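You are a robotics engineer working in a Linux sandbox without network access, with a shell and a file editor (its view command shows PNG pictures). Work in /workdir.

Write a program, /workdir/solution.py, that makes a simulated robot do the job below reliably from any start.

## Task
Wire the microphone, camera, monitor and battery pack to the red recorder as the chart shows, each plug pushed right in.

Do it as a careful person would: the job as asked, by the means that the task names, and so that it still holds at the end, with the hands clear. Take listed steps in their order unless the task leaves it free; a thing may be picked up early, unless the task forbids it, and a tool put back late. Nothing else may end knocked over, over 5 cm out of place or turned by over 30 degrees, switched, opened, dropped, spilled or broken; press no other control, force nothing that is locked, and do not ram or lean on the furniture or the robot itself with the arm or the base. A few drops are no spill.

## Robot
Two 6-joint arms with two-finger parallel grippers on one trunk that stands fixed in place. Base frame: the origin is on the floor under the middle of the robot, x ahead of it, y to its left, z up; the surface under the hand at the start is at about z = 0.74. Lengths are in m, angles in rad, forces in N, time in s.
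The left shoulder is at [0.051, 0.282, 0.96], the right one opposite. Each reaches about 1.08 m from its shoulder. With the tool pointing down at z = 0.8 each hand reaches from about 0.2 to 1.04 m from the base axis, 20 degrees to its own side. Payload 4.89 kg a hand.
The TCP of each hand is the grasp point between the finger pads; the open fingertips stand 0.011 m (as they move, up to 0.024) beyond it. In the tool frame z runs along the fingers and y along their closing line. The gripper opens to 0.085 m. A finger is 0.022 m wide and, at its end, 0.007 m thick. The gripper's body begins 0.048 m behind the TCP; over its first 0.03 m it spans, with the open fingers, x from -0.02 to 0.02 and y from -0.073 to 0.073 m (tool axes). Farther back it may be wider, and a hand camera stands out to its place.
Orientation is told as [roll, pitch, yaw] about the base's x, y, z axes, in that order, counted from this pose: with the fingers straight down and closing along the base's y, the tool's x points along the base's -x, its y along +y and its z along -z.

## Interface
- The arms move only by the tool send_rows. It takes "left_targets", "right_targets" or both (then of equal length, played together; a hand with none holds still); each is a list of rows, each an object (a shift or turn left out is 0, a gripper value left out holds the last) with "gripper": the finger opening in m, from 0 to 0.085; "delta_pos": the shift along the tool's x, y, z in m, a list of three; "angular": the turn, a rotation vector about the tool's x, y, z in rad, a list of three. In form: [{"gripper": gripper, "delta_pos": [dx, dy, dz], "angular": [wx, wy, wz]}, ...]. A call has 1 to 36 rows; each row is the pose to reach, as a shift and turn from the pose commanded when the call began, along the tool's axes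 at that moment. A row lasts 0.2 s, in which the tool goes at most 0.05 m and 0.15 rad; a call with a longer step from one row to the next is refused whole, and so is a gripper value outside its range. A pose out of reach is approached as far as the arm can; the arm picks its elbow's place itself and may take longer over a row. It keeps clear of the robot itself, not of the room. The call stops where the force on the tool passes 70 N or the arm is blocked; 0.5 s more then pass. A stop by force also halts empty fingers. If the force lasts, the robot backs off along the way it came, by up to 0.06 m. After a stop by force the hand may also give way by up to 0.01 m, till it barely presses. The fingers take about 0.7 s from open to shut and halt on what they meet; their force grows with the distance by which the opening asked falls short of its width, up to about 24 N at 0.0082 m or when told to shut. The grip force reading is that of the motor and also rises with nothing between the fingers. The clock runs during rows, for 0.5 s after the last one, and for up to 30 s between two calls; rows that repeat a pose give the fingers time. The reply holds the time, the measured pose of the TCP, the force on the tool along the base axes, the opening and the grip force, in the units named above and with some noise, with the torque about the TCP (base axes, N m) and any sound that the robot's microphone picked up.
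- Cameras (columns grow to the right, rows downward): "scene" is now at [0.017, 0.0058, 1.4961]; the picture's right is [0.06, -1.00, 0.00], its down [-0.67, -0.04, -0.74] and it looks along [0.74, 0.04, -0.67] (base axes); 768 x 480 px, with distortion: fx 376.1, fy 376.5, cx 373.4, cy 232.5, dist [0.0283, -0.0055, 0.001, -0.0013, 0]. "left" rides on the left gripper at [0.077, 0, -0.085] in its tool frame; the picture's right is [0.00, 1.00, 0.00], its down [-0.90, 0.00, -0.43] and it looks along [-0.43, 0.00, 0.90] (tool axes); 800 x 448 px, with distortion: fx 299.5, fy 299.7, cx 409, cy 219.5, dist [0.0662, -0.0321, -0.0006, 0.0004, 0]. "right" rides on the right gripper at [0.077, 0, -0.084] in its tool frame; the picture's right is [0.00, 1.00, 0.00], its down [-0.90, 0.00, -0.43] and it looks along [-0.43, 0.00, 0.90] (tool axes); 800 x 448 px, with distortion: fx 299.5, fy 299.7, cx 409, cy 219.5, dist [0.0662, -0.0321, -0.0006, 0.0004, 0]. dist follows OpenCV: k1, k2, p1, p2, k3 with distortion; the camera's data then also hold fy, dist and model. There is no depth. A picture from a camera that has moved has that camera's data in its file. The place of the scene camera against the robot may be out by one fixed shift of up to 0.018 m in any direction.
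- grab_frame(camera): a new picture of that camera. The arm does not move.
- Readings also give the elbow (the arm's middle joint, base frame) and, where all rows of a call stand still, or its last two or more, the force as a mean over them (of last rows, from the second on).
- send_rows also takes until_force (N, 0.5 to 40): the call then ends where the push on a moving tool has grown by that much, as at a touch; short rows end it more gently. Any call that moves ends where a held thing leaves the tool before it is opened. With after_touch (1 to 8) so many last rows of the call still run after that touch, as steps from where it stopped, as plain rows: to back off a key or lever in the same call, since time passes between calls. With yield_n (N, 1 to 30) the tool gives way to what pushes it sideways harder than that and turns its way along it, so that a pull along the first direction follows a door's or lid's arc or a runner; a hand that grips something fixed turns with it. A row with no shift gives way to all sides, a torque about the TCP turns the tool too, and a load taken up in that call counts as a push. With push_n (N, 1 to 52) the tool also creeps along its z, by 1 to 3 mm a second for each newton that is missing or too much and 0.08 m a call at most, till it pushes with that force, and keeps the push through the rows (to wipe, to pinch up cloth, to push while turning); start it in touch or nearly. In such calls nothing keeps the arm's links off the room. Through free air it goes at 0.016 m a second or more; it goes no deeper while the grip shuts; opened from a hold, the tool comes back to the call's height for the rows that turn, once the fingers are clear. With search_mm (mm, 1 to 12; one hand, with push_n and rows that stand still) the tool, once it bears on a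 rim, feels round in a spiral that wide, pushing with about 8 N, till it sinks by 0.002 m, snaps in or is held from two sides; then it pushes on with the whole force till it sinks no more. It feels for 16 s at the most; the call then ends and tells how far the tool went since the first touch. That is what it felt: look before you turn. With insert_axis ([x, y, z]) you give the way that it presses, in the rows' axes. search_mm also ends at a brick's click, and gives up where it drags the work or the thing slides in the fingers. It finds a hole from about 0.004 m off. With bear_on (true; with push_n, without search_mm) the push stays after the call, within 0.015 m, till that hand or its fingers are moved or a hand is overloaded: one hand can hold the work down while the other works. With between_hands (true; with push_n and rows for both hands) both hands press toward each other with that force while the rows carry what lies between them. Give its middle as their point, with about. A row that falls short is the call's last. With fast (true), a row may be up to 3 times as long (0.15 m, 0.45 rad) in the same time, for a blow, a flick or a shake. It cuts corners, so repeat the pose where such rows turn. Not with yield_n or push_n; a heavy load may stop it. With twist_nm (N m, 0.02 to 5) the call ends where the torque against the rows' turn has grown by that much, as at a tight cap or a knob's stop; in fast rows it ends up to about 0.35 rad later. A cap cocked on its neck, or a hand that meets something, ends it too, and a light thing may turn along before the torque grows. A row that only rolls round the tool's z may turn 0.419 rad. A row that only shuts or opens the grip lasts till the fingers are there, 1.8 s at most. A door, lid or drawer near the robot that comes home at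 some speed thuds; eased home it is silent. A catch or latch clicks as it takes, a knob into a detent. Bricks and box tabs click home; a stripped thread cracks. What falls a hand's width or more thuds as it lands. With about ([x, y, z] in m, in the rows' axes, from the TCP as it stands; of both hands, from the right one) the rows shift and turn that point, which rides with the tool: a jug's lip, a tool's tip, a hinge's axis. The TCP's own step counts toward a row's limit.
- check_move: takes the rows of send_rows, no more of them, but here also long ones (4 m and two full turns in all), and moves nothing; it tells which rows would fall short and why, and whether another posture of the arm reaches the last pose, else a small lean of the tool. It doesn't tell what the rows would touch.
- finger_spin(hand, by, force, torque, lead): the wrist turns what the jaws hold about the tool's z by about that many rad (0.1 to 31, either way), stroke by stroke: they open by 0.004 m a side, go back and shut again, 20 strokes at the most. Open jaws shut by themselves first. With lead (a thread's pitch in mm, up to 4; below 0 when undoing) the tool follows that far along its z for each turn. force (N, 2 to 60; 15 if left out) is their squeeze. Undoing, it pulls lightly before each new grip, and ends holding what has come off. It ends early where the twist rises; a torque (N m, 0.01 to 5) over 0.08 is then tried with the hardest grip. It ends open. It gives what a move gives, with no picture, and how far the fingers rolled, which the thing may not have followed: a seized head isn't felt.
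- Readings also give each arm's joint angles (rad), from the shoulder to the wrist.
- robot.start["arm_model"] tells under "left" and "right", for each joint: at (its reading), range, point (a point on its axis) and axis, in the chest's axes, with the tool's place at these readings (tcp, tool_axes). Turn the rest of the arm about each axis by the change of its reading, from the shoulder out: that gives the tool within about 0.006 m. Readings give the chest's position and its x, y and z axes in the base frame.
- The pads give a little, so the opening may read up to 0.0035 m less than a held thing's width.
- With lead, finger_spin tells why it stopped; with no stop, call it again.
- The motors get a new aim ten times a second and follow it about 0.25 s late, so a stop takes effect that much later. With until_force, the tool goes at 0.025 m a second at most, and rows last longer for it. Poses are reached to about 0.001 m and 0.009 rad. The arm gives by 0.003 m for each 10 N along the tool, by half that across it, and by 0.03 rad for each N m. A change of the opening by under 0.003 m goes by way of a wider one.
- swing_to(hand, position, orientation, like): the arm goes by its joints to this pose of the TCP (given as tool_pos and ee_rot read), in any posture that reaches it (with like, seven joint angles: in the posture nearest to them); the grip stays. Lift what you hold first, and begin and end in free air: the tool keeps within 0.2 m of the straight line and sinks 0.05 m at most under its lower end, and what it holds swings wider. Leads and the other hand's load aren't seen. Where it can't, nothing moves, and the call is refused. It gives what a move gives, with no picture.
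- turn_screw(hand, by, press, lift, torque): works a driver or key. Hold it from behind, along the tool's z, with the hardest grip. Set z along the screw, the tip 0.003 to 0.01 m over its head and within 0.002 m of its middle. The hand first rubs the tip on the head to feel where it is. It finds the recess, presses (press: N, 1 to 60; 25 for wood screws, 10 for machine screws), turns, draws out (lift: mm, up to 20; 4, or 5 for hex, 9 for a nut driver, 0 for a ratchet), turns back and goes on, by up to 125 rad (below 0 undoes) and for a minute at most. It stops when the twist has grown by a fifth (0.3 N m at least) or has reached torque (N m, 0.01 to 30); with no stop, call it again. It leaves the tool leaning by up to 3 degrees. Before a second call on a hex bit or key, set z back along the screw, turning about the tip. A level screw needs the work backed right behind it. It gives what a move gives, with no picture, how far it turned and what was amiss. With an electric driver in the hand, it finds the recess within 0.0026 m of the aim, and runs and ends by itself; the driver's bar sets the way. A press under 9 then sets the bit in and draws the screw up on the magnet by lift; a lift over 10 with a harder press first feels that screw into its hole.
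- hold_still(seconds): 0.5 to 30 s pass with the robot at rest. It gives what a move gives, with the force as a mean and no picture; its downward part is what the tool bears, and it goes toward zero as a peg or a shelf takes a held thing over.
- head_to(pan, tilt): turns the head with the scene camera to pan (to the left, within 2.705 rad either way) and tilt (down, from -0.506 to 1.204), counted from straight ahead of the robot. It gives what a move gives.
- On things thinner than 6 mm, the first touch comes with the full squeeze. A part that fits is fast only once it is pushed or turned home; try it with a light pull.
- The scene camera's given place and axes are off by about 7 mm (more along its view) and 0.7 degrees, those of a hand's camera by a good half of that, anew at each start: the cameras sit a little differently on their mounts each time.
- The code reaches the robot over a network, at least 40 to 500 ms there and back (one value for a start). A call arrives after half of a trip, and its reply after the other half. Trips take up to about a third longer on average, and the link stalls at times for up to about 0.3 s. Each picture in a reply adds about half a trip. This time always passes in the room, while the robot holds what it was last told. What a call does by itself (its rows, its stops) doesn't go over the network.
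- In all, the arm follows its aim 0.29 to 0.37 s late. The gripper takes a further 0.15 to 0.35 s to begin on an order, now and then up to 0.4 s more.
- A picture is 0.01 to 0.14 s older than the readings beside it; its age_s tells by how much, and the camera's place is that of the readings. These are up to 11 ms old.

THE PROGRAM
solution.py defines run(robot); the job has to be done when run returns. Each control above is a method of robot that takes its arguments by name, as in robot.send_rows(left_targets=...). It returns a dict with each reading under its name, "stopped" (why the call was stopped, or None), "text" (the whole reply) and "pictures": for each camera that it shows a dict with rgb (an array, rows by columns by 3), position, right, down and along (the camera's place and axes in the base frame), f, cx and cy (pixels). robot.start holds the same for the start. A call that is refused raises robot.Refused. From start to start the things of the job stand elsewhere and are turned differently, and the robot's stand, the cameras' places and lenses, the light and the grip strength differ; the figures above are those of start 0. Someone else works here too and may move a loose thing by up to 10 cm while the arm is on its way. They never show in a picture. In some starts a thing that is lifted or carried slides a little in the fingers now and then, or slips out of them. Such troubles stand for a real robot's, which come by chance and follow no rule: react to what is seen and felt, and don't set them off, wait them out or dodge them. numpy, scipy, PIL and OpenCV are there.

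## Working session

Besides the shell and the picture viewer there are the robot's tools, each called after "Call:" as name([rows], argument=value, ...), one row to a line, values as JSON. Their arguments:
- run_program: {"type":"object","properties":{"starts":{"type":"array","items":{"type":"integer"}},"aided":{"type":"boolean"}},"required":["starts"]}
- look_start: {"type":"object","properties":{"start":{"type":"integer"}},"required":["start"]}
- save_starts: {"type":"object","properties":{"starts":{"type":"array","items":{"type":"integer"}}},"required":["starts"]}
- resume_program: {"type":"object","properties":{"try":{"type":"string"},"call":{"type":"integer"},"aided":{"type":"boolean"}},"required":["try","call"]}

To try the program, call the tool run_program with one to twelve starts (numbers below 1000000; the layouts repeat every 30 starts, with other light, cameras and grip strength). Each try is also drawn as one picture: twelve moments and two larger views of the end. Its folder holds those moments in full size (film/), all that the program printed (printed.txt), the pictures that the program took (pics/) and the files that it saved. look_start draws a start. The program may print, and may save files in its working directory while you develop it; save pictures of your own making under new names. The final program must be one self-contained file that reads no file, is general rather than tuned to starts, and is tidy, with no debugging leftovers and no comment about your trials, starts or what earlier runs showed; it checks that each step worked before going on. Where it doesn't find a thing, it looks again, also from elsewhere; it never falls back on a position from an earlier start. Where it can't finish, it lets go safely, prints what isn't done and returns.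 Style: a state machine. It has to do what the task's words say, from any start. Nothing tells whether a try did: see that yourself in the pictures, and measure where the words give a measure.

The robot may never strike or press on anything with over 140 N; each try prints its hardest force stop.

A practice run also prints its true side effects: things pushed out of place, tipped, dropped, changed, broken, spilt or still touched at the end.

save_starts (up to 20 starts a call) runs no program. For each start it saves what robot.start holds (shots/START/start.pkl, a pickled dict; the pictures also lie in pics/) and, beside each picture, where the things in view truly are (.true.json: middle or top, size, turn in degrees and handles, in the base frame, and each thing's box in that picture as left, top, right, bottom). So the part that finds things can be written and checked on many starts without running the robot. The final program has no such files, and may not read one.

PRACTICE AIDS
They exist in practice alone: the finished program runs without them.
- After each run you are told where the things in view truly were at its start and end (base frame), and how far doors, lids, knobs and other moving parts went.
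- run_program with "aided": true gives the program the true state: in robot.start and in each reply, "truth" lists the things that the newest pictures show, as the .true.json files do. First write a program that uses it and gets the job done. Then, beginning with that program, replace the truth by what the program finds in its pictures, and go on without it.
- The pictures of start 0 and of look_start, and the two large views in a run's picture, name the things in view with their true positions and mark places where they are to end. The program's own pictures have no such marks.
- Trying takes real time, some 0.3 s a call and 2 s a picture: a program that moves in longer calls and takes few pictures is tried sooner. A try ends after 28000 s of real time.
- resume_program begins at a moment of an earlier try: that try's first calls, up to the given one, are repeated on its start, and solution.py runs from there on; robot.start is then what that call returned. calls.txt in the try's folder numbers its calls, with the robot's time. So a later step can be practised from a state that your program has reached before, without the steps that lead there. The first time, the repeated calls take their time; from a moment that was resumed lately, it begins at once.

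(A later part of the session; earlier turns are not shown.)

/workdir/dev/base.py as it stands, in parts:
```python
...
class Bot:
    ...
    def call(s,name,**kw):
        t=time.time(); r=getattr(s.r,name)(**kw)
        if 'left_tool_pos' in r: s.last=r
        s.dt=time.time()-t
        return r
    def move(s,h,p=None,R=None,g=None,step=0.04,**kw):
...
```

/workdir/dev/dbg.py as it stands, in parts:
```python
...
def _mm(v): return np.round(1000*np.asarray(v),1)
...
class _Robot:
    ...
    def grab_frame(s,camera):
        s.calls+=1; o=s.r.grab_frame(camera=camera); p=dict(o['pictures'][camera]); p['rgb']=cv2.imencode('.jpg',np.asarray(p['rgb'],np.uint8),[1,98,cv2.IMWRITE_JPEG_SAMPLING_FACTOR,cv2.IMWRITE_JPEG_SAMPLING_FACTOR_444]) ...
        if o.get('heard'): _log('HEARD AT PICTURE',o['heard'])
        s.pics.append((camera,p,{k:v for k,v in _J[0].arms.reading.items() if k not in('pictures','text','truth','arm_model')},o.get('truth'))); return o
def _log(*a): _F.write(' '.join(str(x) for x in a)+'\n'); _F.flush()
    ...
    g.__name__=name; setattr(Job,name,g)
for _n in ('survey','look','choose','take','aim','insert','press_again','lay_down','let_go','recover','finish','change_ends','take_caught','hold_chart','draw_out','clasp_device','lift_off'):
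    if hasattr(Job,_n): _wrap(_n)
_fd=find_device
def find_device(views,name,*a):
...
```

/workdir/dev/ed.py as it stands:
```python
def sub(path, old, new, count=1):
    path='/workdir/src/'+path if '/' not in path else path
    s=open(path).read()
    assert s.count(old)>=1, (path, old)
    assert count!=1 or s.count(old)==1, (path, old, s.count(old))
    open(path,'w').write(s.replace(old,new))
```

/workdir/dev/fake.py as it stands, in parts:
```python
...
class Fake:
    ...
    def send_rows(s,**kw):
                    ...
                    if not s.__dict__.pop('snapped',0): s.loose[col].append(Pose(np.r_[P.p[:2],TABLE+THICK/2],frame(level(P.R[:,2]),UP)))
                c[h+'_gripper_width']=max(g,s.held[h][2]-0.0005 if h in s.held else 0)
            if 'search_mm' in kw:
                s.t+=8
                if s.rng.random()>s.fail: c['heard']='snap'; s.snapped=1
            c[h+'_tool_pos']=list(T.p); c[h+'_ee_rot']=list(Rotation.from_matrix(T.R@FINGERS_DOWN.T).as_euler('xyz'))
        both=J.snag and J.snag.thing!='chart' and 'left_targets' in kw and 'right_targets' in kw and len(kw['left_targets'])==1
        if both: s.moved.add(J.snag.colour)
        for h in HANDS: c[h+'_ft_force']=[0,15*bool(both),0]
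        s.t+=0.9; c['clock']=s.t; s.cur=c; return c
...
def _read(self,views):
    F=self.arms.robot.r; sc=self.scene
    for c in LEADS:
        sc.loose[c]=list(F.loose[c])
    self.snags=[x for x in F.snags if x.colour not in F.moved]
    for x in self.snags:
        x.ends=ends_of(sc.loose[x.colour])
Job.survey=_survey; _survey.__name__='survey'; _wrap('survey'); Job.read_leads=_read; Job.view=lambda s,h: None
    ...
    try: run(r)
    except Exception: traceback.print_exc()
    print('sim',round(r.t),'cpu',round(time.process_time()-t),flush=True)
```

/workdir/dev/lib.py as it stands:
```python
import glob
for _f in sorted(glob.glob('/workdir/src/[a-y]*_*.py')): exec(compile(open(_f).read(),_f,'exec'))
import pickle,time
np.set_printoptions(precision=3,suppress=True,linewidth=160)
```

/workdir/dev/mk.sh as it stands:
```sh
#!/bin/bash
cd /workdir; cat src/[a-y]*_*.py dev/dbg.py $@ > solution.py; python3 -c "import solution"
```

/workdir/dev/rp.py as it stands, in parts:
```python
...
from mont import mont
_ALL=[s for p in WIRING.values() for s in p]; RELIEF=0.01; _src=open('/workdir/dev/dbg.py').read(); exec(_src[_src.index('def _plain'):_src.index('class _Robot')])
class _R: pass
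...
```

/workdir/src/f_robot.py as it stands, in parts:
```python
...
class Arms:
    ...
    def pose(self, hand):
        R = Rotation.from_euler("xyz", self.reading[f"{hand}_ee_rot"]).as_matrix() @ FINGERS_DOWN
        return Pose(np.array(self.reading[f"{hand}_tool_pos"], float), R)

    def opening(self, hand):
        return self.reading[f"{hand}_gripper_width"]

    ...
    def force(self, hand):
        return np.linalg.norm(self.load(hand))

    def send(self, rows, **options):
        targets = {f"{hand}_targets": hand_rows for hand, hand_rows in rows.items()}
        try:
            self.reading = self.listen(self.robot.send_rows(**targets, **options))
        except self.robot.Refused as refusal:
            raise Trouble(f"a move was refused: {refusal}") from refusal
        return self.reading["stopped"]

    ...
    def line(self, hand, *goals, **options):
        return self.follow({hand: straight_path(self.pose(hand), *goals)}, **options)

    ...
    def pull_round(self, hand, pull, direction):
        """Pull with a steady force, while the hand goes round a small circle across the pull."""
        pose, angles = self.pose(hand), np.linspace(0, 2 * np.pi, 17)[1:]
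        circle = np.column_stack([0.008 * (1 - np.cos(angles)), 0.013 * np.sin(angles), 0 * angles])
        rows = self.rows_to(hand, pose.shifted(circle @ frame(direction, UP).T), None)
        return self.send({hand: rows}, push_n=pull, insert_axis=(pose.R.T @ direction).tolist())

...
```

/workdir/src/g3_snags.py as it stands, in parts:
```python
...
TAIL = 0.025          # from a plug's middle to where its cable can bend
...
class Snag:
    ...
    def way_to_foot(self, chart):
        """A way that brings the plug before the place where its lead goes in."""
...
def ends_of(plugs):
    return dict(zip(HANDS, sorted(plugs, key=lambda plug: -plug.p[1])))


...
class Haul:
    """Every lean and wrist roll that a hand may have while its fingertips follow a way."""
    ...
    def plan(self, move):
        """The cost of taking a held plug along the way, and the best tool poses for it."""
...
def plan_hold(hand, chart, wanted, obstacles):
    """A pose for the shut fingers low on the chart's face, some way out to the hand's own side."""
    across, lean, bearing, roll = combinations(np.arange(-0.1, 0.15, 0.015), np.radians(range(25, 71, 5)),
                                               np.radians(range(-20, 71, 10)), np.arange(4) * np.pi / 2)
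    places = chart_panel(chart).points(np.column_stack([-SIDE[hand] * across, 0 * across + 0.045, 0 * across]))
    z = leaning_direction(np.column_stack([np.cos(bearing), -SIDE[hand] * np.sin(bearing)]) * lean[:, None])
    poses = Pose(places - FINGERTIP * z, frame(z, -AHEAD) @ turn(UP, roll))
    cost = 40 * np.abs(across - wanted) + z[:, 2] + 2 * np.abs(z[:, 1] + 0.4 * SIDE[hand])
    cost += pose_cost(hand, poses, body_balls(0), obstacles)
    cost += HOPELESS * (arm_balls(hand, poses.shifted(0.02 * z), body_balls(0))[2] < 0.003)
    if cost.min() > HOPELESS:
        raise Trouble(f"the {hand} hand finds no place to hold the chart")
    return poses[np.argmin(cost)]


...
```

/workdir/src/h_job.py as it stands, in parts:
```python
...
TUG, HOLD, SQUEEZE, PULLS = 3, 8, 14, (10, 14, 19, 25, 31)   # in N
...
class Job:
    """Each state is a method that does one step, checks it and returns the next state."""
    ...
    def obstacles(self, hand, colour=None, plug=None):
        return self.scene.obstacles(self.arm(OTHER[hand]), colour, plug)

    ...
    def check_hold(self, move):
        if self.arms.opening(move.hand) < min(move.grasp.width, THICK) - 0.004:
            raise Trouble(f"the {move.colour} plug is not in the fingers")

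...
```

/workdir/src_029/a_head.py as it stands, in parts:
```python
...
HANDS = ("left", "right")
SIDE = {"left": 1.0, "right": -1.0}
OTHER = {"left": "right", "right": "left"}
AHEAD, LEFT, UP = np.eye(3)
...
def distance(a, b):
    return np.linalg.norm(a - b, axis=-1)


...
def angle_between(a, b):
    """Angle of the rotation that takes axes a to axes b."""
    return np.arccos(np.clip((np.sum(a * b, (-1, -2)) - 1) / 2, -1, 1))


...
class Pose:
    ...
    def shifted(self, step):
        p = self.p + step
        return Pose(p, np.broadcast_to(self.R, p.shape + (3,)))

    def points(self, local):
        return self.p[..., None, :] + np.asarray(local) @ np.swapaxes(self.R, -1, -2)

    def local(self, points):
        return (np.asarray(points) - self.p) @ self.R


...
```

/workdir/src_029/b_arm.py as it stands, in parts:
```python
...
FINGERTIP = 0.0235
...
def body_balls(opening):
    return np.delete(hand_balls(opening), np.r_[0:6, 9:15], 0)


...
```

```bash
cd /workdir; python3 - <<'EOF'
exec(open('/workdir/dev/ed.py').read())
sub('/workdir/dev/fake.py',"for h in HANDS: c[h+'_ft_force']=[0,15*bool(both),0]","for h in HANDS: c[h+'_ft_force']=[0,15*bool(both)+8*(kw.get('until_force')==HOLD and h+'_targets' in kw),0]")
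sub('/workdir/dev/dbg.py',"_fd=find_device","""_ph=plan_hold
def plan_hold(hand,chart,wanted,obs):
    P=_ph(hand,chart,wanted,obs); _log('   hold',hand,'wanted',round(wanted,3),'across',_mm(-SIDE[hand]*chart.local(P.points([(0,0,FINGERTIP)])[0])[0]),'z',P.R[:,2].round(2)); return P
_hp=Haul.plan
def _plan(self,move):
    c,path=_hp(self,move)
    if _J[0] and _J[0].held: _log('   haul',round(c,1),[round(float(st[1][np.argmin(distance(st[0].p,q.p)+angle_between(st[0].R,q.R))]),1) for st,q in zip(self.stages,path)],'turns',[round(np.degrees(angle_between(a.R,b.R))) for a,b in zip([move.grasp.tool]+path,path)])
    return c,path
Haul.plan=_plan
_fd=find_device""")
EOF
ls data | head -50; (python3 dev/fake.py 2 9 11 13 2>&1 | cut -c1-200) & (python3 dev/fake.py 17 21 24 26 2>&1 | cut -c1-200); wait; for n in 2 9 11 13 17 21 24 26; do echo "-- $n"; grep -E "hold |haul|plan .* shift|TROUBLE" /tmp/f$n/log.txt | cut -c1-200; done
```

```text
bench_a0.pkl
bench_a1.pkl
bench_b0.pkl
bench_b1.pkl
cal0.pkl
cal1.pkl
cal10.pkl
cal11.pkl
cal12.pkl
cal13.pkl
cal14.pkl
cal15.pkl
cal16.pkl
cal17.pkl
cal18.pkl
cal19.pkl
cal2.pkl
cal20.pkl
cal21.pkl
cal22.pkl
cal23.pkl
cal24.pkl
cal25.pkl
cal26.pkl
cal27.pkl
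cal28.pkl
cal29.pkl
cal3.pkl
cal4.pkl
cal5.pkl
cal6.pkl
cal7.pkl
cal8.pkl
cal9.pkl
charts.pkl
foot11.pkl
foot12.pkl
foot13.pkl
foot14.pkl
foot16.pkl
foot17.pkl
foot19.pkl
foot21.pkl
foot23.pkl
foot24.pkl
foot25.pkl
foot26.pkl
foot27.pkl
foot29.pkl
foot6.pkl
--- 2
Traceback (most recent call last):
  File "/workdir/dev/fake.py", line 56, in <module>
    try: run(r)
         ~~~^^^
  File "<string>", line 87, in run
  File "/workdir/src/h_job.py", line 39, in run
    state = state()
  File "<string>", line 51, in g
  File "/workdir/src/h_job.py", line 405, in take_caught
    hand, other = self.snag.hand, OTHER[self.snag.hand]
                                  ~~~~~^^^^^^^^^^^^^^^^
KeyError: None
plugged 0 setbacks 0 calls 8 [] real 0s cpu 1s
sim 30 cpu 0
--- 9
Traceback (most recent call last):
  File "/workdir/dev/fake.py", line 56, in <module>
    try: run(r)
         ~~~^^^
  File "<string>", line 87, in run
  File "/workdir/src/h_job.py", line 39, in run
    state = state()
  File "<string>", line 51, in g
  File "/workdir/src/h_job.py", line 405, in take_caught
    hand, other = self.snag.hand, OTHER[self.snag.hand]
                                  ~~~~~^^^^^^^^^^^^^^^^
KeyError: None
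plugged 0 setbacks 0 calls 8 [] real 0s cpu 1s
sim 30 cpu 0
--- 11
Traceback (most recent call last):
  File "/workdir/dev/fake.py", line 56, in <module>
    try: run(r)
         ~~~^^^
  File "<string>", line 87, in run
  File "/workdir/src/h_job.py", line 39, in run
    state = state()
  File "<string>", line 51, in g
  File "/workdir/src/h_job.py", line 405, in take_caught
    hand, other = self.snag.hand, OTHER[self.snag.hand]
                                  ~~~~~^^^^^^^^^^^^^^^^
KeyError: None
plugged 0 setbacks 0 calls 8 [] real 0s cpu 1s
sim 30 cpu 0
--- 13
Traceback (most recent call last):
  File "/workdir/dev/fake.py", line 56, in <module>
    try: run(r)
         ~~~^^^
  File "<string>", line 87, in run
  File "/workdir/src/h_job.py", line 39, in run
    state = state()
  File "<string>", line 51, in g
  File "/workdir/src/h_job.py", line 405, in take_caught
    hand, other = self.snag.hand, OTHER[self.snag.hand]
                                  ~~~~~^^^^^^^^^^^^^^^^
KeyError: None
plugged 0 setbacks 0 calls 8 [] real 0s cpu 1s
sim 30 cpu 0
--- 17
Traceback (most recent call last):
  File "/workdir/dev/fake.py", line 56, in <module>
    try: run(r)
         ~~~^^^
  File "<string>", line 87, in run
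  File "/workdir/src/h_job.py", line 39, in run
    state = state()
  File "<string>", line 51, in g
  File "/workdir/src/h_job.py", line 405, in take_caught
    hand, other = self.snag.hand, OTHER[self.snag.hand]
                                  ~~~~~^^^^^^^^^^^^^^^^
KeyError: None
plugged 0 setbacks 0 calls 8 [] real 0s cpu 1s
sim 30 cpu 0
--- 21
Traceback (most recent call last):
  File "/workdir/dev/fake.py", line 56, in <module>
    try: run(r)
         ~~~^^^
  File "<string>", line 87, in run
  File "/workdir/src/h_job.py", line 39, in run
    state = state()
  File "<string>", line 51, in g
  File "/workdir/src/h_job.py", line 405, in take_caught
    hand, other = self.snag.hand, OTHER[self.snag.hand]
                                  ~~~~~^^^^^^^^^^^^^^^^
KeyError: None
plugged 0 setbacks 0 calls 8 [] real 0s cpu 1s
sim 29 cpu 0
--- 24
Traceback (most recent call last):
  File "/workdir/dev/fake.py", line 56, in <module>
    try: run(r)
         ~~~^^^
  File "<string>", line 87, in run
  File "/workdir/src/h_job.py", line 39, in run
    state = state()
  File "<string>", line 51, in g
  File "/workdir/src/h_job.py", line 405, in take_caught
    hand, other = self.snag.hand, OTHER[self.snag.hand]
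                                  ~~~~~^^^^^^^^^^^^^^^^
KeyError: None
plugged 0 setbacks 0 calls 8 [] real 0s cpu 1s
sim 29 cpu 0
--- 26
Traceback (most recent call last):
  File "/workdir/dev/fake.py", line 56, in <module>
    try: run(r)
         ~~~^^^
  File "<string>", line 87, in run
  File "/workdir/src/h_job.py", line 39, in run
    state = state()
  File "<string>", line 51, in g
  File "/workdir/src/h_job.py", line 405, in take_caught
    hand, other = self.snag.hand, OTHER[self.snag.hand]
                                  ~~~~~^^^^^^^^^^^^^^^^
KeyError: None
plugged 0 setbacks 0 calls 8 [] real 0s cpu 1s
sim 30 cpu 0
-- 2
-- 9
-- 11
-- 13
-- 17
-- 21
-- 24
-- 26
```

```bash
cd /workdir; python3 - <<'EOF'
exec(open('/workdir/dev/ed.py').read())
sub('/workdir/dev/fake.py',"        x.ends=ends_of(sc.loose[x.colour])","        x.ends=ends_of(sc.loose[x.colour]); x.hand=x.entries and max(x.entries,key=x.entries.get)")
sub('/workdir/dev/fake.py',"traceback.print_exc()","print(traceback.format_exc()[-400:])")
EOF
cat > dev/fk.sh <<'EOF'
#!/bin/bash
cd /workdir; A=(); B=(); i=0; for n in $@; do if ((i++%2)); then A+=($n); else B+=($n); fi; done
(python3 dev/fake.py ${A[@]} 2>&1 | cut -c1-200) & (python3 dev/fake.py ${B[@]} 2>&1 | cut -c1-200); wait
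for n in $@; do echo "-- $n"; grep -E "hold |haul|plan .* shift|TROUBLE" /tmp/f$n/log.txt | cut -c1-200; done
EOF
chmod +x dev/fk.sh; dev/fk.sh 2 9 11 13 17 21 24 26
```

```text
--- 2
plugged 0 setbacks 1 calls 71 [] real 11s cpu 11s
sim 188 cpu 10
--- 11
[2] take_caught: the left hand finds no place to hold the chart
plugged 0 setbacks 1 calls 52 [] real 10s cpu 20s
sim 151 cpu 10
--- 17
plugged 0 setbacks 1 calls 106 [] real 18s cpu 38s
sim 263 cpu 17
--- 24
plugged 0 setbacks 1 calls 73 [] real 11s cpu 48s
sim 188 cpu 11
--- 9
plugged 0 setbacks 1 calls 101 [] real 17s cpu 17s
sim 258 cpu 17
--- 13
[2] hold_chart: the left hand finds no place to hold the chart
plugged 0 setbacks 1 calls 51 [] real 8s cpu 26s
sim 136 cpu 8
--- 21
plugged 0 setbacks 1 calls 103 [] real 17s cpu 42s
sim 264 cpu 16
--- 26
[2] take_caught: the left hand finds no place to hold the chart
plugged 0 setbacks 1 calls 52 [] real 8s cpu 50s
sim 141 cpu 8
-- 2
   hold left wanted -0.09 across 5.0 z [ 0.49 -0.41 -0.77]
   hold left wanted -0.09 across 5.0 z [ 0.49 -0.41 -0.77]
   haul 2.3 [0.0, 0.0, 0.0, 0.0, 0.0, 0.0, 0.0, 0.0, 0.0, 0.0, 0.0] turns [23, 16, 14, 15, 1, 1, 1, 1, 1, 1, 1]
   hold left wanted 0.06 across 65.0 z [ 0.56 -0.32 -0.77]
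   haul 1.0 [0.0, 0.0, 0.0, 0.0, 0.0, 0.0, 0.0, 0.0, 0.0, 0.0, 0.0, 0.0, 0.0, 0.0, 0.0, 0.0, 0.0, 0.0] turns [15, 1, 1, 1, 1, 1, 1, 1, 1, 1, 1, 1, 1, 1, 1, 1, 1, 1]
-- 9
   hold right wanted -0.09 across -85.0 z [ 0.44  0.37 -0.82]
   hold right wanted -0.09 across -85.0 z [ 0.44  0.37 -0.82]
   haul 4.3 [0.3, 0.2, 0.0, 0.1, 0.0, 0.1, 0.1, 0.1, 0.0, 0.1, 0.3] turns [10, 14, 20, 14, 1, 15, 1, 10, 10, 13, 1]
   hold left wanted -0.09 across -85.0 z [ 0.61 -0.35 -0.71]
   hold left wanted -0.09 across -85.0 z [ 0.61 -0.35 -0.71]
   haul 4.3 [0.6, 0.3, 0.1, 0.0, 0.0, 0.1, 0.0, 0.0, 0.1, 0.1, 0.1] turns [20, 14, 21, 20, 1, 1, 10, 1, 1, 1, 1]
   hold left wanted 0.06 across 65.0 z [ 0.44 -0.37 -0.82]
   haul 0.5 [0.0, 0.0, 0.0, 0.0, 0.0, 0.0, 0.0, 0.0, 0.0, 0.0, 0.0, 0.0, 0.0, 0.0, 0.0, 0.0, 0.0] turns [10, 15, 1, 1, 1, 1, 1, 1, 1, 1, 1, 1, 1, 1, 1, 1, 1]
-- 11
   hold right wanted -0.09 across 20.0 z [ 0.66  0.24 -0.71]
   hold right wanted -0.09 across 20.0 z [ 0.66  0.24 -0.71]
   haul 4.5 [0.5, 0.2, 0.0, 0.0, 0.0, 0.1, 0.0, 0.0, 0.0, 0.0, 0.0] turns [9, 15, 15, 14, 14, 1, 14, 1, 1, 1, 1]
TROUBLE the left hand finds no place to hold the chart
-- 13
   hold left wanted -0.09 across 110.0 z [ 0.66 -0.24 -0.71]
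   hold left wanted -0.09 across 110.0 z [ 0.66 -0.24 -0.71]
   haul 2.0 [0.2, 0.0, 0.0, 0.0, 0.0, 0.0, 0.0, 0.0, 0.0, 0.0, 0.0] turns [15, 19, 14, 14, 1, 1, 1, 1, 1, 1, 1]
TROUBLE the left hand finds no place to hold the chart
-- 17
   hold right wanted -0.09 across -85.0 z [ 0.61  0.35 -0.71]
   hold right wanted -0.09 across -85.0 z [ 0.61  0.35 -0.71]
   haul 3.6 [0.0, 0.0, 0.0, 0.0, 0.0, 0.0, 0.0, 0.0, 0.0, 0.0, 0.0] turns [15, 19, 14, 14, 10, 15, 1, 1, 12, 1, 1]
   hold left wanted -0.09 across 95.0 z [ 0.56 -0.32 -0.77]
   hold left wanted -0.09 across 95.0 z [ 0.56 -0.32 -0.77]
   haul 3.9 [0.1, 0.2, 0.0, 0.1, 0.1, 0.0, 0.0, 0.0, 0.0, 0.0, 0.0] turns [13, 28, 14, 20, 1, 1, 1, 1, 1, 1, 1]
   hold left wanted 0.06 across 140.0 z [ 0.61 -0.35 -0.71]
   haul 0.2 [0.0, 0.0, 0.0, 0.0, 0.0, 0.0, 0.0, 0.0, 0.0, 0.0, 0.0, 0.0, 0.0, 0.0, 0.0, 0.0] turns [14, 1, 1, 1, 1, 1, 1, 1, 1, 1, 1, 1, 1, 1, 1, 1]
-- 21
   hold right wanted -0.09 across -85.0 z [ 0.49  0.41 -0.77]
   hold right wanted -0.09 across -85.0 z [ 0.49  0.41 -0.77]
   haul 3.9 [0.3, 0.0, 0.1, 0.0, 0.0, 0.0, 0.0, 0.0, 0.0, 0.1, 0.1] turns [12, 18, 14, 20, 1, 1, 15, 1, 10, 10, 10]
   hold left wanted -0.09 across -70.0 z [ 0.66 -0.24 -0.71]
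   hold left wanted -0.09 across -70.0 z [ 0.66 -0.24 -0.71]
   haul 3.5 [0.2, 0.1, 0.0, 0.1, 0.0, 0.1, 0.0, 0.0, 0.0, 0.1, 0.1] turns [17, 15, 23, 14, 1, 1, 10, 10, 1, 1, 1]
   hold left wanted 0.06 across 65.0 z [ 0.43 -0.25 -0.87]
   haul 1.0 [0.0, 0.0, 0.0, 0.0, 0.0, 0.0, 0.0, 0.0, 0.0, 0.0, 0.0, 0.0, 0.0, 0.0, 0.0, 0.0, 0.0] turns [10, 11, 1, 1, 1, 1, 1, 1, 1, 1, 1, 1, 11, 1, 1, 1, 1]
-- 24
   hold right wanted -0.09 across -85.0 z [ 0.49  0.41 -0.77]
   hold right wanted -0.09 across -85.0 z [ 0.49  0.41 -0.77]
   haul 5.0 [0.1, 0.0, 0.1, 0.0, 0.1, 0.0, 0.0, 0.0, 0.0, 0.0, 0.2] turns [9, 14, 18, 14, 1, 10, 15, 1, 10, 1, 1]
   hold right wanted 0.06 across 65.0 z [ 0.44  0.37 -0.82]
   haul 1.5 [0.0, 0.0, 0.0, 0.0, 0.0, 0.0, 0.0, 0.0, 0.0, 0.0, 0.0, 0.0, 0.0, 0.0, 0.0, 0.0, 0.0, 0.0] turns [10, 11, 1, 1, 10, 1, 1, 1, 1, 1, 1, 1, 1, 1, 1, 1, 1, 1]
-- 26
   hold right wanted -0.09 across 80.0 z [ 0.61  0.35 -0.71]
   hold right wanted -0.09 across 80.0 z [ 0.61  0.35 -0.71]
   haul 3.6 [0.5, 0.3, 0.0, 0.0, 0.0, 0.0, 0.0, 0.0, 0.0, 0.0, 0.0] turns [11, 21, 14, 14, 1, 14, 1, 1, 1, 1, 1]
TROUBLE the left hand finds no place to hold the chart
```

```bash
cd /workdir; python3 - <<'EOF'
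exec(open('/workdir/dev/ed.py').read())
sub('g3_snags.py','np.arange(-0.1, 0.15, 0.015)','np.arange(-0.1, 0.19, 0.015)')
sub('g3_snags.py','poses.shifted(0.02 * z), body_balls(0))[2] < 0.003','poses.shifted(0.012 * AHEAD), body_balls(0))[2] < 0.002')
EOF
cat > dev/x10.py <<'EOF'

_DIRS={'A':(100,20),'B':(155,25),'C':(100,55)}
_do=Job.draw_out
def _corner(self):
    arms,snag,move,chart=self.arms,self.snag,self.move,self.scene.room.chart; hand=move.hand; other=OTHER[hand]
    if not(snag.entries[hand]>0.19): return _do(self)
    obs=self.obstacles(hand,move.colour)
    def go(way,lim=8):
        poses=Haul(hand,chart,way,obs).plan(replace(move,grasp=replace(move.grasp,tool=arms.pose(hand))))[1]
        for p in poses: arms.line(hand,p,until_force=lim); self.check_hold(move)
    def tail():
        u,a,h=chart.local((arms.pose(hand)@move.grasp.held).points([(0,0,-TAIL)])[0]); return np.array([-SIDE[hand]*u-0.21,a,h])
    across=SIDE[hand]*chart.local(arms.pose(other).points([(0,0,FINGERTIP)])[0])[0]
    print(hand,'free',round(1000*snag.free[hand]),'tail',_mm(tail()).round(),'across',round(1000*across),'hold',round(arms.force(other)),'roll',round(np.degrees(move.grasp.roll)),end=': ')
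    go(snag.way_to_foot(chart)); print(f'round F{arms.force(hand):.0f}',end=' ')
    names='ABC'; k=int(abs(arms.robot.start['left_tool_pos'][0])*1e4+(hand=='left'))%3; done=False
    for pull in (8,12,16,21,27):
        for j in range(3):
            n=names[(j+k)%3]; th,el=np.radians(_DIRS[n])
            if n!='B' and pull*0.42/(0.21-across)>48: continue
            d=np.array([np.cos(th)*np.cos(el),-np.sin(th)*np.cos(el),np.sin(el)]); t=0.016*d
            go([(t[1],0.21+t[0],max(t[2],0.012),_DIRS[n][0]-45)])
            D=chart.R@(d*[-SIDE[hand],1,1]); q=arms.pose(hand).p
            arms.line(hand,arms.pose(hand).shifted(0.05*D),until_force=3); r0=np.linalg.norm(tail())
            st=arms.send({hand:[{}]*8},push_n=pull,insert_axis=(arms.pose(hand).R.T@D).tolist()); r1=np.linalg.norm(tail())
            print(f'{n}{pull} r{1000*r0:.0f},{1000*r1:.0f} F{arms.force(hand):.0f}/{arms.force(other):.0f}{"!" if st else ""}',end=' '); self.check_hold(move)
            if r1<snag.free[hand]+0.025:
                st=arms.pull_round(hand,pull,D); r1=np.linalg.norm(tail())
                print(f'o r{1000*r1:.0f} F{arms.force(hand):.0f}/{arms.force(other):.0f}{"!" if st else ""}',end=' | '); self.check_hold(move)
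            if r1>snag.free[hand]+0.025: done=True; break
        if done: break
    print('GAVE' if done else 'STUCK','w',round(1000*arms.opening(hand),1))
    if not done: raise _Abort
    snag.way_to_foot=lambda chart: np.zeros((0,4))
    try: return _do(self)
    finally: del snag.way_to_foot
_corner.__name__='draw_out'; Job.draw_out=_corner
def _stop(self):
    o=self.arms.robot.r.grab_frame(camera='scene'); print('END'); raise _Abort
_rec=Job.recover
Job.recover=lambda self: _stop(self) if self.snag and self.held else _rec(self)
_lg=Job.let_go
def _let(self): _lg(self); _stop(self)
Job.let_go=_let
EOF
dev/mk.sh dev/x10.py
```

```text
(no output)
```

Call:
run_program(starts=[182,189,199,201,193,191,197,204], aided=true)

```text
start 182: the program ran to its end; ended at 247 s after 110 calls; force stops 0; side effects: none; picture: runs/032_start182/film.png
truly, at the start (base frame, m): red lead middle [0.969, -0.114, 0.745]; red plug middle [0.942, 0.143, 0.746], turned -1.0 degrees; red plug middle [0.993, -0.373, 0.746], turned 5.0 degrees; blue lead middle [0.814, -0.131, 0.743]; blue plug middle [0.817, 0.092, 0.746], turned -1.0 degrees; blue plug middle [0.81, -0.353, 0.746], turned -1.0 degrees; white lead middle [0.855, -0.105, 0.743]; white plug middle [0.855, 0.123, 0.746], turned 0.0 degrees; white plug middle [0.855, -0.333, 0.746], turned 0.0 degrees; yellow lead middle [0.887, -0.13, 0.743]; yellow plug middle [0.889, 0.128, 0.746], turned 0.0 degrees; yellow plug middle [0.887, -0.387, 0.746], turned 0.0 degrees; camera middle [0.706, 0.127, 0.781], turned -115.0 degrees; microphone middle [0.86, 0.257, 0.82], turned -98.0 degrees; thumb nut middle [0.715, 0.38, 0.753], turned -90.0 degrees; battery pack middle [0.727, -0.373, 0.771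], turned -85.0 degrees
truly, at the end (base frame, m): red lead middle [0.927, -0.139, 0.752]; red plug middle [0.908, 0.111, 0.747], turned 8.0 degrees; red plug middle [0.927, -0.394, 0.75], turned 12.0 degrees; blue lead middle [0.814, -0.131, 0.743]; blue plug middle [0.817, 0.092, 0.746], turned -1.0 degrees; blue plug middle [0.81, -0.353, 0.746], turned -1.0 degrees; white lead middle [0.855, -0.105, 0.743]; white plug middle [0.855, 0.123, 0.746], turned 0.0 degrees; white plug middle [0.855, -0.333, 0.746], turned 0.0 degrees; yellow lead middle [0.887, -0.13, 0.743]; yellow plug middle [0.889, 0.128, 0.746], turned 0.0 degrees; yellow plug middle [0.887, -0.387, 0.746], turned 0.0 degrees; battery pack middle [0.727, -0.373, 0.771], turned -85.0 degrees; thumb nut middle [0.715, 0.38, 0.753], turned -90.0 degrees; thumb nut middle [0.715, 0.44, 0.753], turned -90.0 degrees; recorder middle [0.736, -0.125, 0.767], turned -87.0 degrees
right free 48 tail [23. 36.  7.] across -11 hold 7 roll 6: round F8 B8 r29,30 F8/10 o r34 F6/10 | C8 r28,33 F6/6 o r43 F4/10 | A8 r27,32 F5/6 o r37 F3/9 | B12 r49,60 F5/7 o r71 F8/12 | C12 r43,53 F5/5 o r69 F5/11 | A12 r51,58 F5/8 o r67 F7/11 | B16 r71,87 F8/9 GAVE w 13.4
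END
plugged 0 setbacks 1 calls 109 [] real 665s cpu 24s

start 189: the program ran to its end; ended at 72 s after 32 calls; force stops 0; side effects: red lead a is still touched; filming chart is still touched; picture: runs/032_start189/film.png
truly, at the start (base frame, m): red lead middle [0.959, -0.006, 0.746]; red plug middle [0.941, 0.254, 0.746], turned 4.0 degrees; red plug middle [0.974, -0.266, 0.747], turned 4.0 degrees; blue lead middle [0.82, 0.034, 0.743]; blue plug middle [0.822, 0.256, 0.746], turned 0.0 degrees; blue plug middle [0.818, -0.189, 0.746], turned -1.0 degrees; white lead middle [0.855, -0.005, 0.743]; white plug middle [0.855, 0.223, 0.746], turned 0.0 degrees; white plug middle [0.855, -0.233, 0.746], turned 0.0 degrees; yellow lead middle [0.89, -0.015, 0.743]; yellow plug middle [0.89, 0.242, 0.746], turned 0.0 degrees; yellow plug middle [0.89, -0.272, 0.746], turned 0.0 degrees; camera middle [0.679, 0.236, 0.781], turned -112.0 degrees; battery pack middle [0.682, -0.198, 0.771], turned -98.0 degrees; monitor middle [0.877, -0.387, 0.795], turned -81.0 degrees; thumb nut middle [0.715, 0.48, 0.753], turned -90.0 degrees
truly, at the end (base frame, m): red lead middle [0.962, -0.006, 0.747]; red plug middle [0.942, 0.253, 0.747], turned 4.0 degrees; blue lead middle [0.82, 0.034, 0.743]; blue plug middle [0.822, 0.256, 0.746], turned 0.0 degrees; blue plug middle [0.818, -0.189, 0.746], turned -1.0 degrees; white lead middle [0.855, -0.005, 0.743]; white plug middle [0.855, 0.223, 0.746], turned 0.0 degrees; white plug middle [0.855, -0.233, 0.746], turned 0.0 degrees; yellow lead middle [0.89, -0.015, 0.743]; yellow plug middle [0.89, 0.242, 0.746], turned 0.0 degrees; yellow plug middle [0.89, -0.272, 0.746], turned 0.0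 degrees; wiring chart middle [1.04, -0.004, 0.873], turned -90.0 degrees; microphone middle [0.865, 0.351, 0.82], turned -103.0 degrees; recorder middle [0.727, -0.023, 0.767], turned -96.0 degrees; camera middle [0.679, 0.236, 0.781], turned -112.0 degrees; ribbed beech board middle [0.77, 0.51, 0.748], turned -90.0 degrees
[4] hold_chart: the chart was not felt
END
plugged 0 setbacks 1 calls 31 [] real 221s cpu 18s

start 199: the program ran to its end; ended at 62 s after 32 calls; force stops 0; side effects: red lead a is still touched; filming chart is still touched; picture: runs/032_start199/film.png
truly, at the start (base frame, m): red lead middle [0.958, -0.067, 0.745]; red plug middle [0.966, 0.193, 0.746], turned -1.0 degrees; red plug middle [0.951, -0.326, 0.748], turned -4.0 degrees; blue lead middle [0.812, -0.066, 0.743]; blue plug middle [0.809, 0.157, 0.746], turned 1.0 degrees; blue plug middle [0.815, -0.288, 0.746], turned 1.0 degrees; white lead middle [0.857, -0.074, 0.743]; white plug middle [0.857, 0.154, 0.746], turned 0.0 degrees; white plug middle [0.856, -0.302, 0.746], turned 0.0 degrees; yellow lead middle [0.89, -0.065, 0.743]; yellow plug middle [0.89, 0.192, 0.746], turned 0.0 degrees; yellow plug middle [0.89, -0.322, 0.746], turned 0.0 degrees; battery pack middle [0.677, -0.272, 0.771], turned -63.0 degrees; camera middle [0.713, 0.182, 0.781], turned -77.0 degrees; monitor middle [0.841, -0.429, 0.795], turned -92.0 degrees; recorder middle [0.717, -0.078, 0.767], turned -104.0 degrees
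truly, at the end (base frame, m): red lead middle [0.964, -0.067, 0.745]; red plug middle [0.965, 0.193, 0.748], turned -2.0 degrees; red plug middle [0.956, -0.326, 0.747], turned -9.0 degrees; blue lead middle [0.812, -0.066, 0.743]; blue plug middle [0.809, 0.157, 0.746], turned 1.0 degrees; white lead middle [0.857, -0.074, 0.743]; white plug middle [0.857, 0.154, 0.746], turned 0.0 degrees; yellow lead middle [0.89, -0.065, 0.743]; yellow plug middle [0.89, 0.192, 0.746], turned 0.0 degrees; wiring chart middle [1.054, -0.066, 0.873], turned -90.0 degrees; microphone middle [0.884, 0.314, 0.82], turned -89.0 degrees; camera middle [0.713, 0.182, 0.781], turned -77.0 degrees; recorder middle [0.717, -0.078, 0.767], turned -104.0 degrees
[4] hold_chart: the chart was not felt
END
plugged 0 setbacks 1 calls 31 [] real 206s cpu 18s

start 201: the program ran to its end; ended at 65 s after 32 calls; force stops 0; side effects: red lead a is still touched; filming chart is still touched; picture: runs/032_start201/film.png
truly, at the start (base frame, m): red lead middle [0.964, -0.017, 0.746]; red plug middle [0.954, 0.243, 0.746], turned 1.0 degrees; red plug middle [0.971, -0.277, 0.748], turned 1.0 degrees; blue lead middle [0.818, -0.008, 0.743]; blue plug middle [0.82, 0.215, 0.746], turned -1.0 degrees; blue plug middle [0.815, -0.23, 0.746], turned -1.0 degrees; white lead middle [0.855, -0.005, 0.743]; white plug middle [0.855, 0.223, 0.746], turned 0.0 degrees; white plug middle [0.855, -0.233, 0.746], turned 0.0 degrees; yellow lead middle [0.892, -0.022, 0.743]; yellow plug middle [0.893, 0.235, 0.746], turned 0.0 degrees; yellow plug middle [0.893, -0.28, 0.746], turned 0.0 degrees; battery pack middle [0.673, -0.25, 0.771], turned -78.0 degrees; camera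 middle [0.708, 0.187, 0.781], turned -54.0 degrees; monitor middle [0.878, -0.402, 0.795], turned -111.0 degrees; microphone middle [0.815, 0.351, 0.82], turned -115.0 degrees
truly, at the end (base frame, m): red lead middle [0.97, -0.017, 0.747]; red plug middle [0.953, 0.242, 0.747], turned 1.0 degrees; blue lead middle [0.818, -0.008, 0.743]; blue plug middle [0.82, 0.215, 0.746], turned -1.0 degrees; blue plug middle [0.815, -0.23, 0.746], turned -1.0 degrees; white lead middle [0.855, -0.005, 0.743]; white plug middle [0.855, 0.223, 0.746], turned 0.0 degrees; white plug middle [0.855, -0.233, 0.746], turned 0.0 degrees; yellow lead middle [0.892, -0.022, 0.743]; yellow plug middle [0.893, 0.235, 0.746], turned 0.0 degrees; yellow plug middle [0.893, -0.28, 0.746], turned 0.0 degrees; wiring chart middle [1.051, -0.015, 0.873], turned -90.0 degrees; microphone middle [0.815, 0.351, 0.82], turned -115.0 degrees; camera middle [0.708, 0.187, 0.781], turned -54.0 degrees; recorder middle [0.716, -0.015, 0.767], turned -87.0 degrees
[4] hold_chart: the chart was not felt
END
plugged 0 setbacks 1 calls 31 [] real 216s cpu 19s

start 193: the program ran to its end; ended at 73 s after 40 calls; force stops 0; side effects: red lead b is still touched; filming chart is still touched; picture: runs/032_start193/film.png
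truly, at the start (base frame, m): red lead middle [1.046, -0.013, 0.744]; red plug middle [1.038, 0.247, 0.746], turned 2.0 degrees; red plug middle [1.056, -0.272, 0.746], turned 0.0 degrees; blue lead middle [0.874, -0.011, 0.743]; blue plug middle [0.85, 0.21, 0.746], turned 6.0 degrees; blue plug middle [0.898, -0.233, 0.746], turned 6.0 degrees; white lead middle [0.947, 0.033, 0.743]; white plug middle [0.94, 0.261, 0.746], turned 2.0 degrees; white plug middle [0.953, -0.195, 0.746], turned 2.0 degrees; yellow lead middle [0.99, -0.015, 0.743]; yellow plug middle [0.99, 0.242, 0.746], turned 0.0 degrees; yellow plug middle [0.99, -0.272, 0.746], turned 0.0 degrees; camera middle [0.76, 0.21, 0.781], turned -91.0 degrees; battery pack middle [0.795, -0.27, 0.771], turned -108.0 degrees; microphone middle [0.864, 0.361, 0.82], turned -72.0 degrees; monitor middle [0.844, -0.468, 0.795], turned -86.0 degrees
truly, at the end (base frame, m): red lead middle [1.046, -0.014, 0.744]; red plug middle [1.056, -0.272, 0.748], turned -5.0 degrees; blue lead middle [0.874, -0.011, 0.743]; blue plug middle [0.85, 0.21, 0.746], turned 6.0 degrees; blue plug middle [0.898, -0.233, 0.746], turned 6.0 degrees; white lead middle [0.947, 0.033, 0.743]; white plug middle [0.94, 0.261, 0.746], turned 2.0 degrees; white plug middle [0.953, -0.195, 0.746], turned 2.0 degrees; yellow lead middle [0.99, -0.015, 0.743]; yellow plug middle [0.99, -0.272, 0.746], turned 0.0 degrees; wiring chart middle [1.152, -0.016, 0.873], turned -90.0 degrees; battery pack middle [0.795, -0.27, 0.771], turned -108.0 degrees; monitor middle [0.844, -0.468, 0.795], turned -86.0 degrees; recorder middle [0.787, -0.047, 0.767], turned -82.0 degrees; camera middle [0.76, 0.21, 0.781], turned -91.0 degrees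; microphone middle [0.864, 0.361, 0.82], turned -72.0 degrees
[4] hold_chart: the chart was not felt
END
plugged 0 setbacks 1 calls 39 [] real 210s cpu 19s

start 191: the program ran to its end; ended at 72 s after 40 calls; force stops 0; side effects: red lead a is still touched; filming chart is still touched; picture: runs/032_start191/film.png
truly, at the start (base frame, m): red lead middle [1.068, -0.08, 0.745]; red plug middle [1.052, 0.18, 0.746], turned 5.0 degrees; red plug middle [1.085, -0.339, 0.746], turned 4.0 degrees; blue lead middle [0.906, -0.026, 0.743]; blue plug middle [0.918, 0.196, 0.746], turned -3.0 degrees; blue plug middle [0.894, -0.248, 0.746], turned -3.0 degrees; white lead middle [0.949, -0.028, 0.743]; white plug middle [0.952, 0.2, 0.746], turned -1.0 degrees; white plug middle [0.945, -0.255, 0.746], turned -1.0 degrees; yellow lead middle [0.99, -0.067, 0.743]; yellow plug middle [0.992, 0.191, 0.746], turned 0.0 degrees; yellow plug middle [0.989, -0.324, 0.746], turned 0.0 degrees; battery pack middle [0.794, -0.275, 0.771], turned -117.0 degrees; recorder middle [0.831, -0.089, 0.767], turned -98.0 degrees
truly, at the end (base frame, m): red lead middle [1.072, -0.077, 0.745]; red plug middle [1.053, 0.181, 0.748], turned 2.0 degrees; blue lead middle [0.906, -0.026, 0.743]; blue plug middle [0.918, 0.196, 0.746], turned -3.0 degrees; blue plug middle [0.894, -0.248, 0.746], turned -3.0 degrees; white lead middle [0.949, -0.028, 0.743]; white plug middle [0.952, 0.2, 0.746], turned -1.0 degrees; white plug middle [0.945, -0.255, 0.746], turned -1.0 degrees; yellow lead middle [0.99, -0.067, 0.743]; yellow plug middle [0.992, 0.191, 0.746], turned 0.0 degrees; wiring chart middle [1.153, -0.078, 0.873], turned -90.0 degrees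; microphone middle [0.91, 0.3, 0.82], turned -92.0 degrees; recorder middle [0.831, -0.089, 0.767], turned -98.0 degrees; camera middle [0.785, 0.139, 0.781], turned -72.0 degrees; white spacer middle [0.88, 0.43, 0.757], turned -90.0 degrees; orange top bar middle [0.936, 0.46, 0.758], turned -90.0 degrees
[4] hold_chart: the chart was not felt
END
plugged 0 setbacks 1 calls 39 [] real 212s cpu 19s

start 197: the program ran to its end; ended at 67 s after 35 calls; force stops 0; side effects: red lead a is still touched; picture: runs/032_start197/film.png
truly, at the start (base frame, m): red lead middle [1.017, -0.058, 0.746]; red plug middle [1.012, 0.203, 0.746], turned 1.0 degrees; red plug middle [1.02, -0.319, 0.746], turned 1.0 degrees; blue lead middle [0.87, -0.075, 0.743]; blue plug middle [0.87, 0.147, 0.746], turned 0.0 degrees; blue plug middle [0.87, -0.297, 0.746], turned 0.0 degrees; white lead middle [0.905, -0.055, 0.743]; white plug middle [0.905, 0.173, 0.746], turned 0.0 degrees; white plug middle [0.905, -0.283, 0.746], turned 0.0 degrees; yellow lead middle [0.94, -0.065, 0.743]; yellow plug middle [0.94, 0.192, 0.746], turned 0.0 degrees; yellow plug middle [0.94, -0.322, 0.746], turned 0.0 degrees; battery pack middle [0.727, -0.31, 0.771], turned -114.0 degrees; camera middle [0.768, 0.24, 0.781], turned -100.0 degrees; monitor middle [0.912, -0.438, 0.795], turned -75.0 degrees; recorder middle [0.772, -0.056, 0.767], turned -85.0 degrees
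truly, at the end (base frame, m): red lead middle [1.021, -0.058, 0.746]; red plug middle [1.013, 0.203, 0.747], turned -1.0 degrees; blue lead middle [0.87, -0.075, 0.743]; blue plug middle [0.87, 0.147, 0.746], turned 0.0 degrees; blue plug middle [0.87, -0.297, 0.746], turned 0.0 degrees; white lead middle [0.905, -0.055, 0.743]; white plug middle [0.905, 0.173, 0.746], turned 0.0 degrees; yellow lead middle [0.94, -0.065, 0.743]; yellow plug middle [0.94, 0.192, 0.746], turned 0.0 degrees; wiring chart middle [1.104, -0.064, 0.873], turned -90.0 degrees; microphone middle [0.935, 0.316, 0.82], turned -72.0 degrees; camera middle [0.768, 0.24, 0.781], turned -100.0 degrees; recorder middle [0.772, -0.056, 0.767], turned -85.0 degrees; orange top bar middle [0.886, 0.46, 0.758], turned -90.0 degrees; ribbed beech board middle [0.82, 0.46, 0.748], turned -90.0 degrees; white spacer middle [0.83, 0.49, 0.757], turned -90.0 degrees
[4] hold_chart: the chart was not felt
END
plugged 0 setbacks 1 calls 34 [] real 219s cpu 19s

start 204: the program ran to its end; ended at 129 s after 62 calls; force stops 0; side effects: red lead a is still touched; filming chart is still touched; picture: runs/032_start204/film.png
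truly, at the start (base frame, m): red lead middle [1.003, -0.102, 0.745]; red plug middle [1.02, 0.158, 0.746], turned -7.0 degrees; red plug middle [0.989, -0.36, 0.746], turned 4.0 degrees; blue lead middle [0.856, -0.076, 0.743]; blue plug middle [0.863, 0.146, 0.746], turned -2.0 degrees; blue plug middle [0.849, -0.298, 0.746], turned -2.0 degrees; white lead middle [0.905, -0.105, 0.743]; white plug middle [0.905, 0.123, 0.746], turned 0.0 degrees; white plug middle [0.905, -0.333, 0.746], turned 0.0 degrees; yellow lead middle [0.94, -0.115, 0.743]; yellow plug middle [0.94, 0.142, 0.746], turned 0.0 degrees; yellow plug middle [0.94, -0.372, 0.746], turned 0.0 degrees; battery pack middle [0.776, -0.427, 0.771], turned -98.0 degrees; camera middle [0.75, 0.182, 0.781], turned -65.0 degrees; thumb nut middle [0.765, 0.38, 0.753], turned -90.0 degrees; monitor middle [0.917, -0.514, 0.795], turned -105.0 degrees
truly, at the end (base frame, m): red lead middle [0.99, -0.12, 0.754]; red plug middle [0.883, 0.01, 0.804], turned 43.0 degrees; red plug middle [0.973, -0.352, 0.746], turned 156.0 degrees; blue lead middle [0.856, -0.076, 0.743]; blue plug middle [0.863, 0.146, 0.746], turned -2.0 degrees; blue plug middle [0.849, -0.298, 0.746], turned -2.0 degrees; white lead middle [0.905, -0.105, 0.743]; white plug middle [0.905, 0.123, 0.746], turned 0.0 degrees; white plug middle [0.905, -0.333, 0.746], turned 0.0 degrees; yellow lead middle [0.937, -0.117, 0.743]; yellow plug middle [0.926, 0.14, 0.746], turned 6.0 degrees; yellow plug middle [0.929, -0.375, 0.746], turned -8.0 degrees; wiring chart middle [1.103, -0.105, 0.873], turned -90.0 degrees; recorder middle [0.775, -0.115, 0.767], turned -90.0 degrees; camera middle [0.75, 0.182, 0.781], turned -65.0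 degrees; microphone middle [0.935, 0.272, 0.82], turned -84.0 degrees
left free 46 tail [20. 15.  7.] across -85 hold 11 roll -18: round F7 A8 r39,43 F5/5 o r49 F3/5 | B8 r61,70 F4/3 o r85 F2/1 | GAVE w 12.5
[4] hold_chart: the chart was not felt
END
plugged 0 setbacks 1 calls 61 [] real 366s cpu 21s
```

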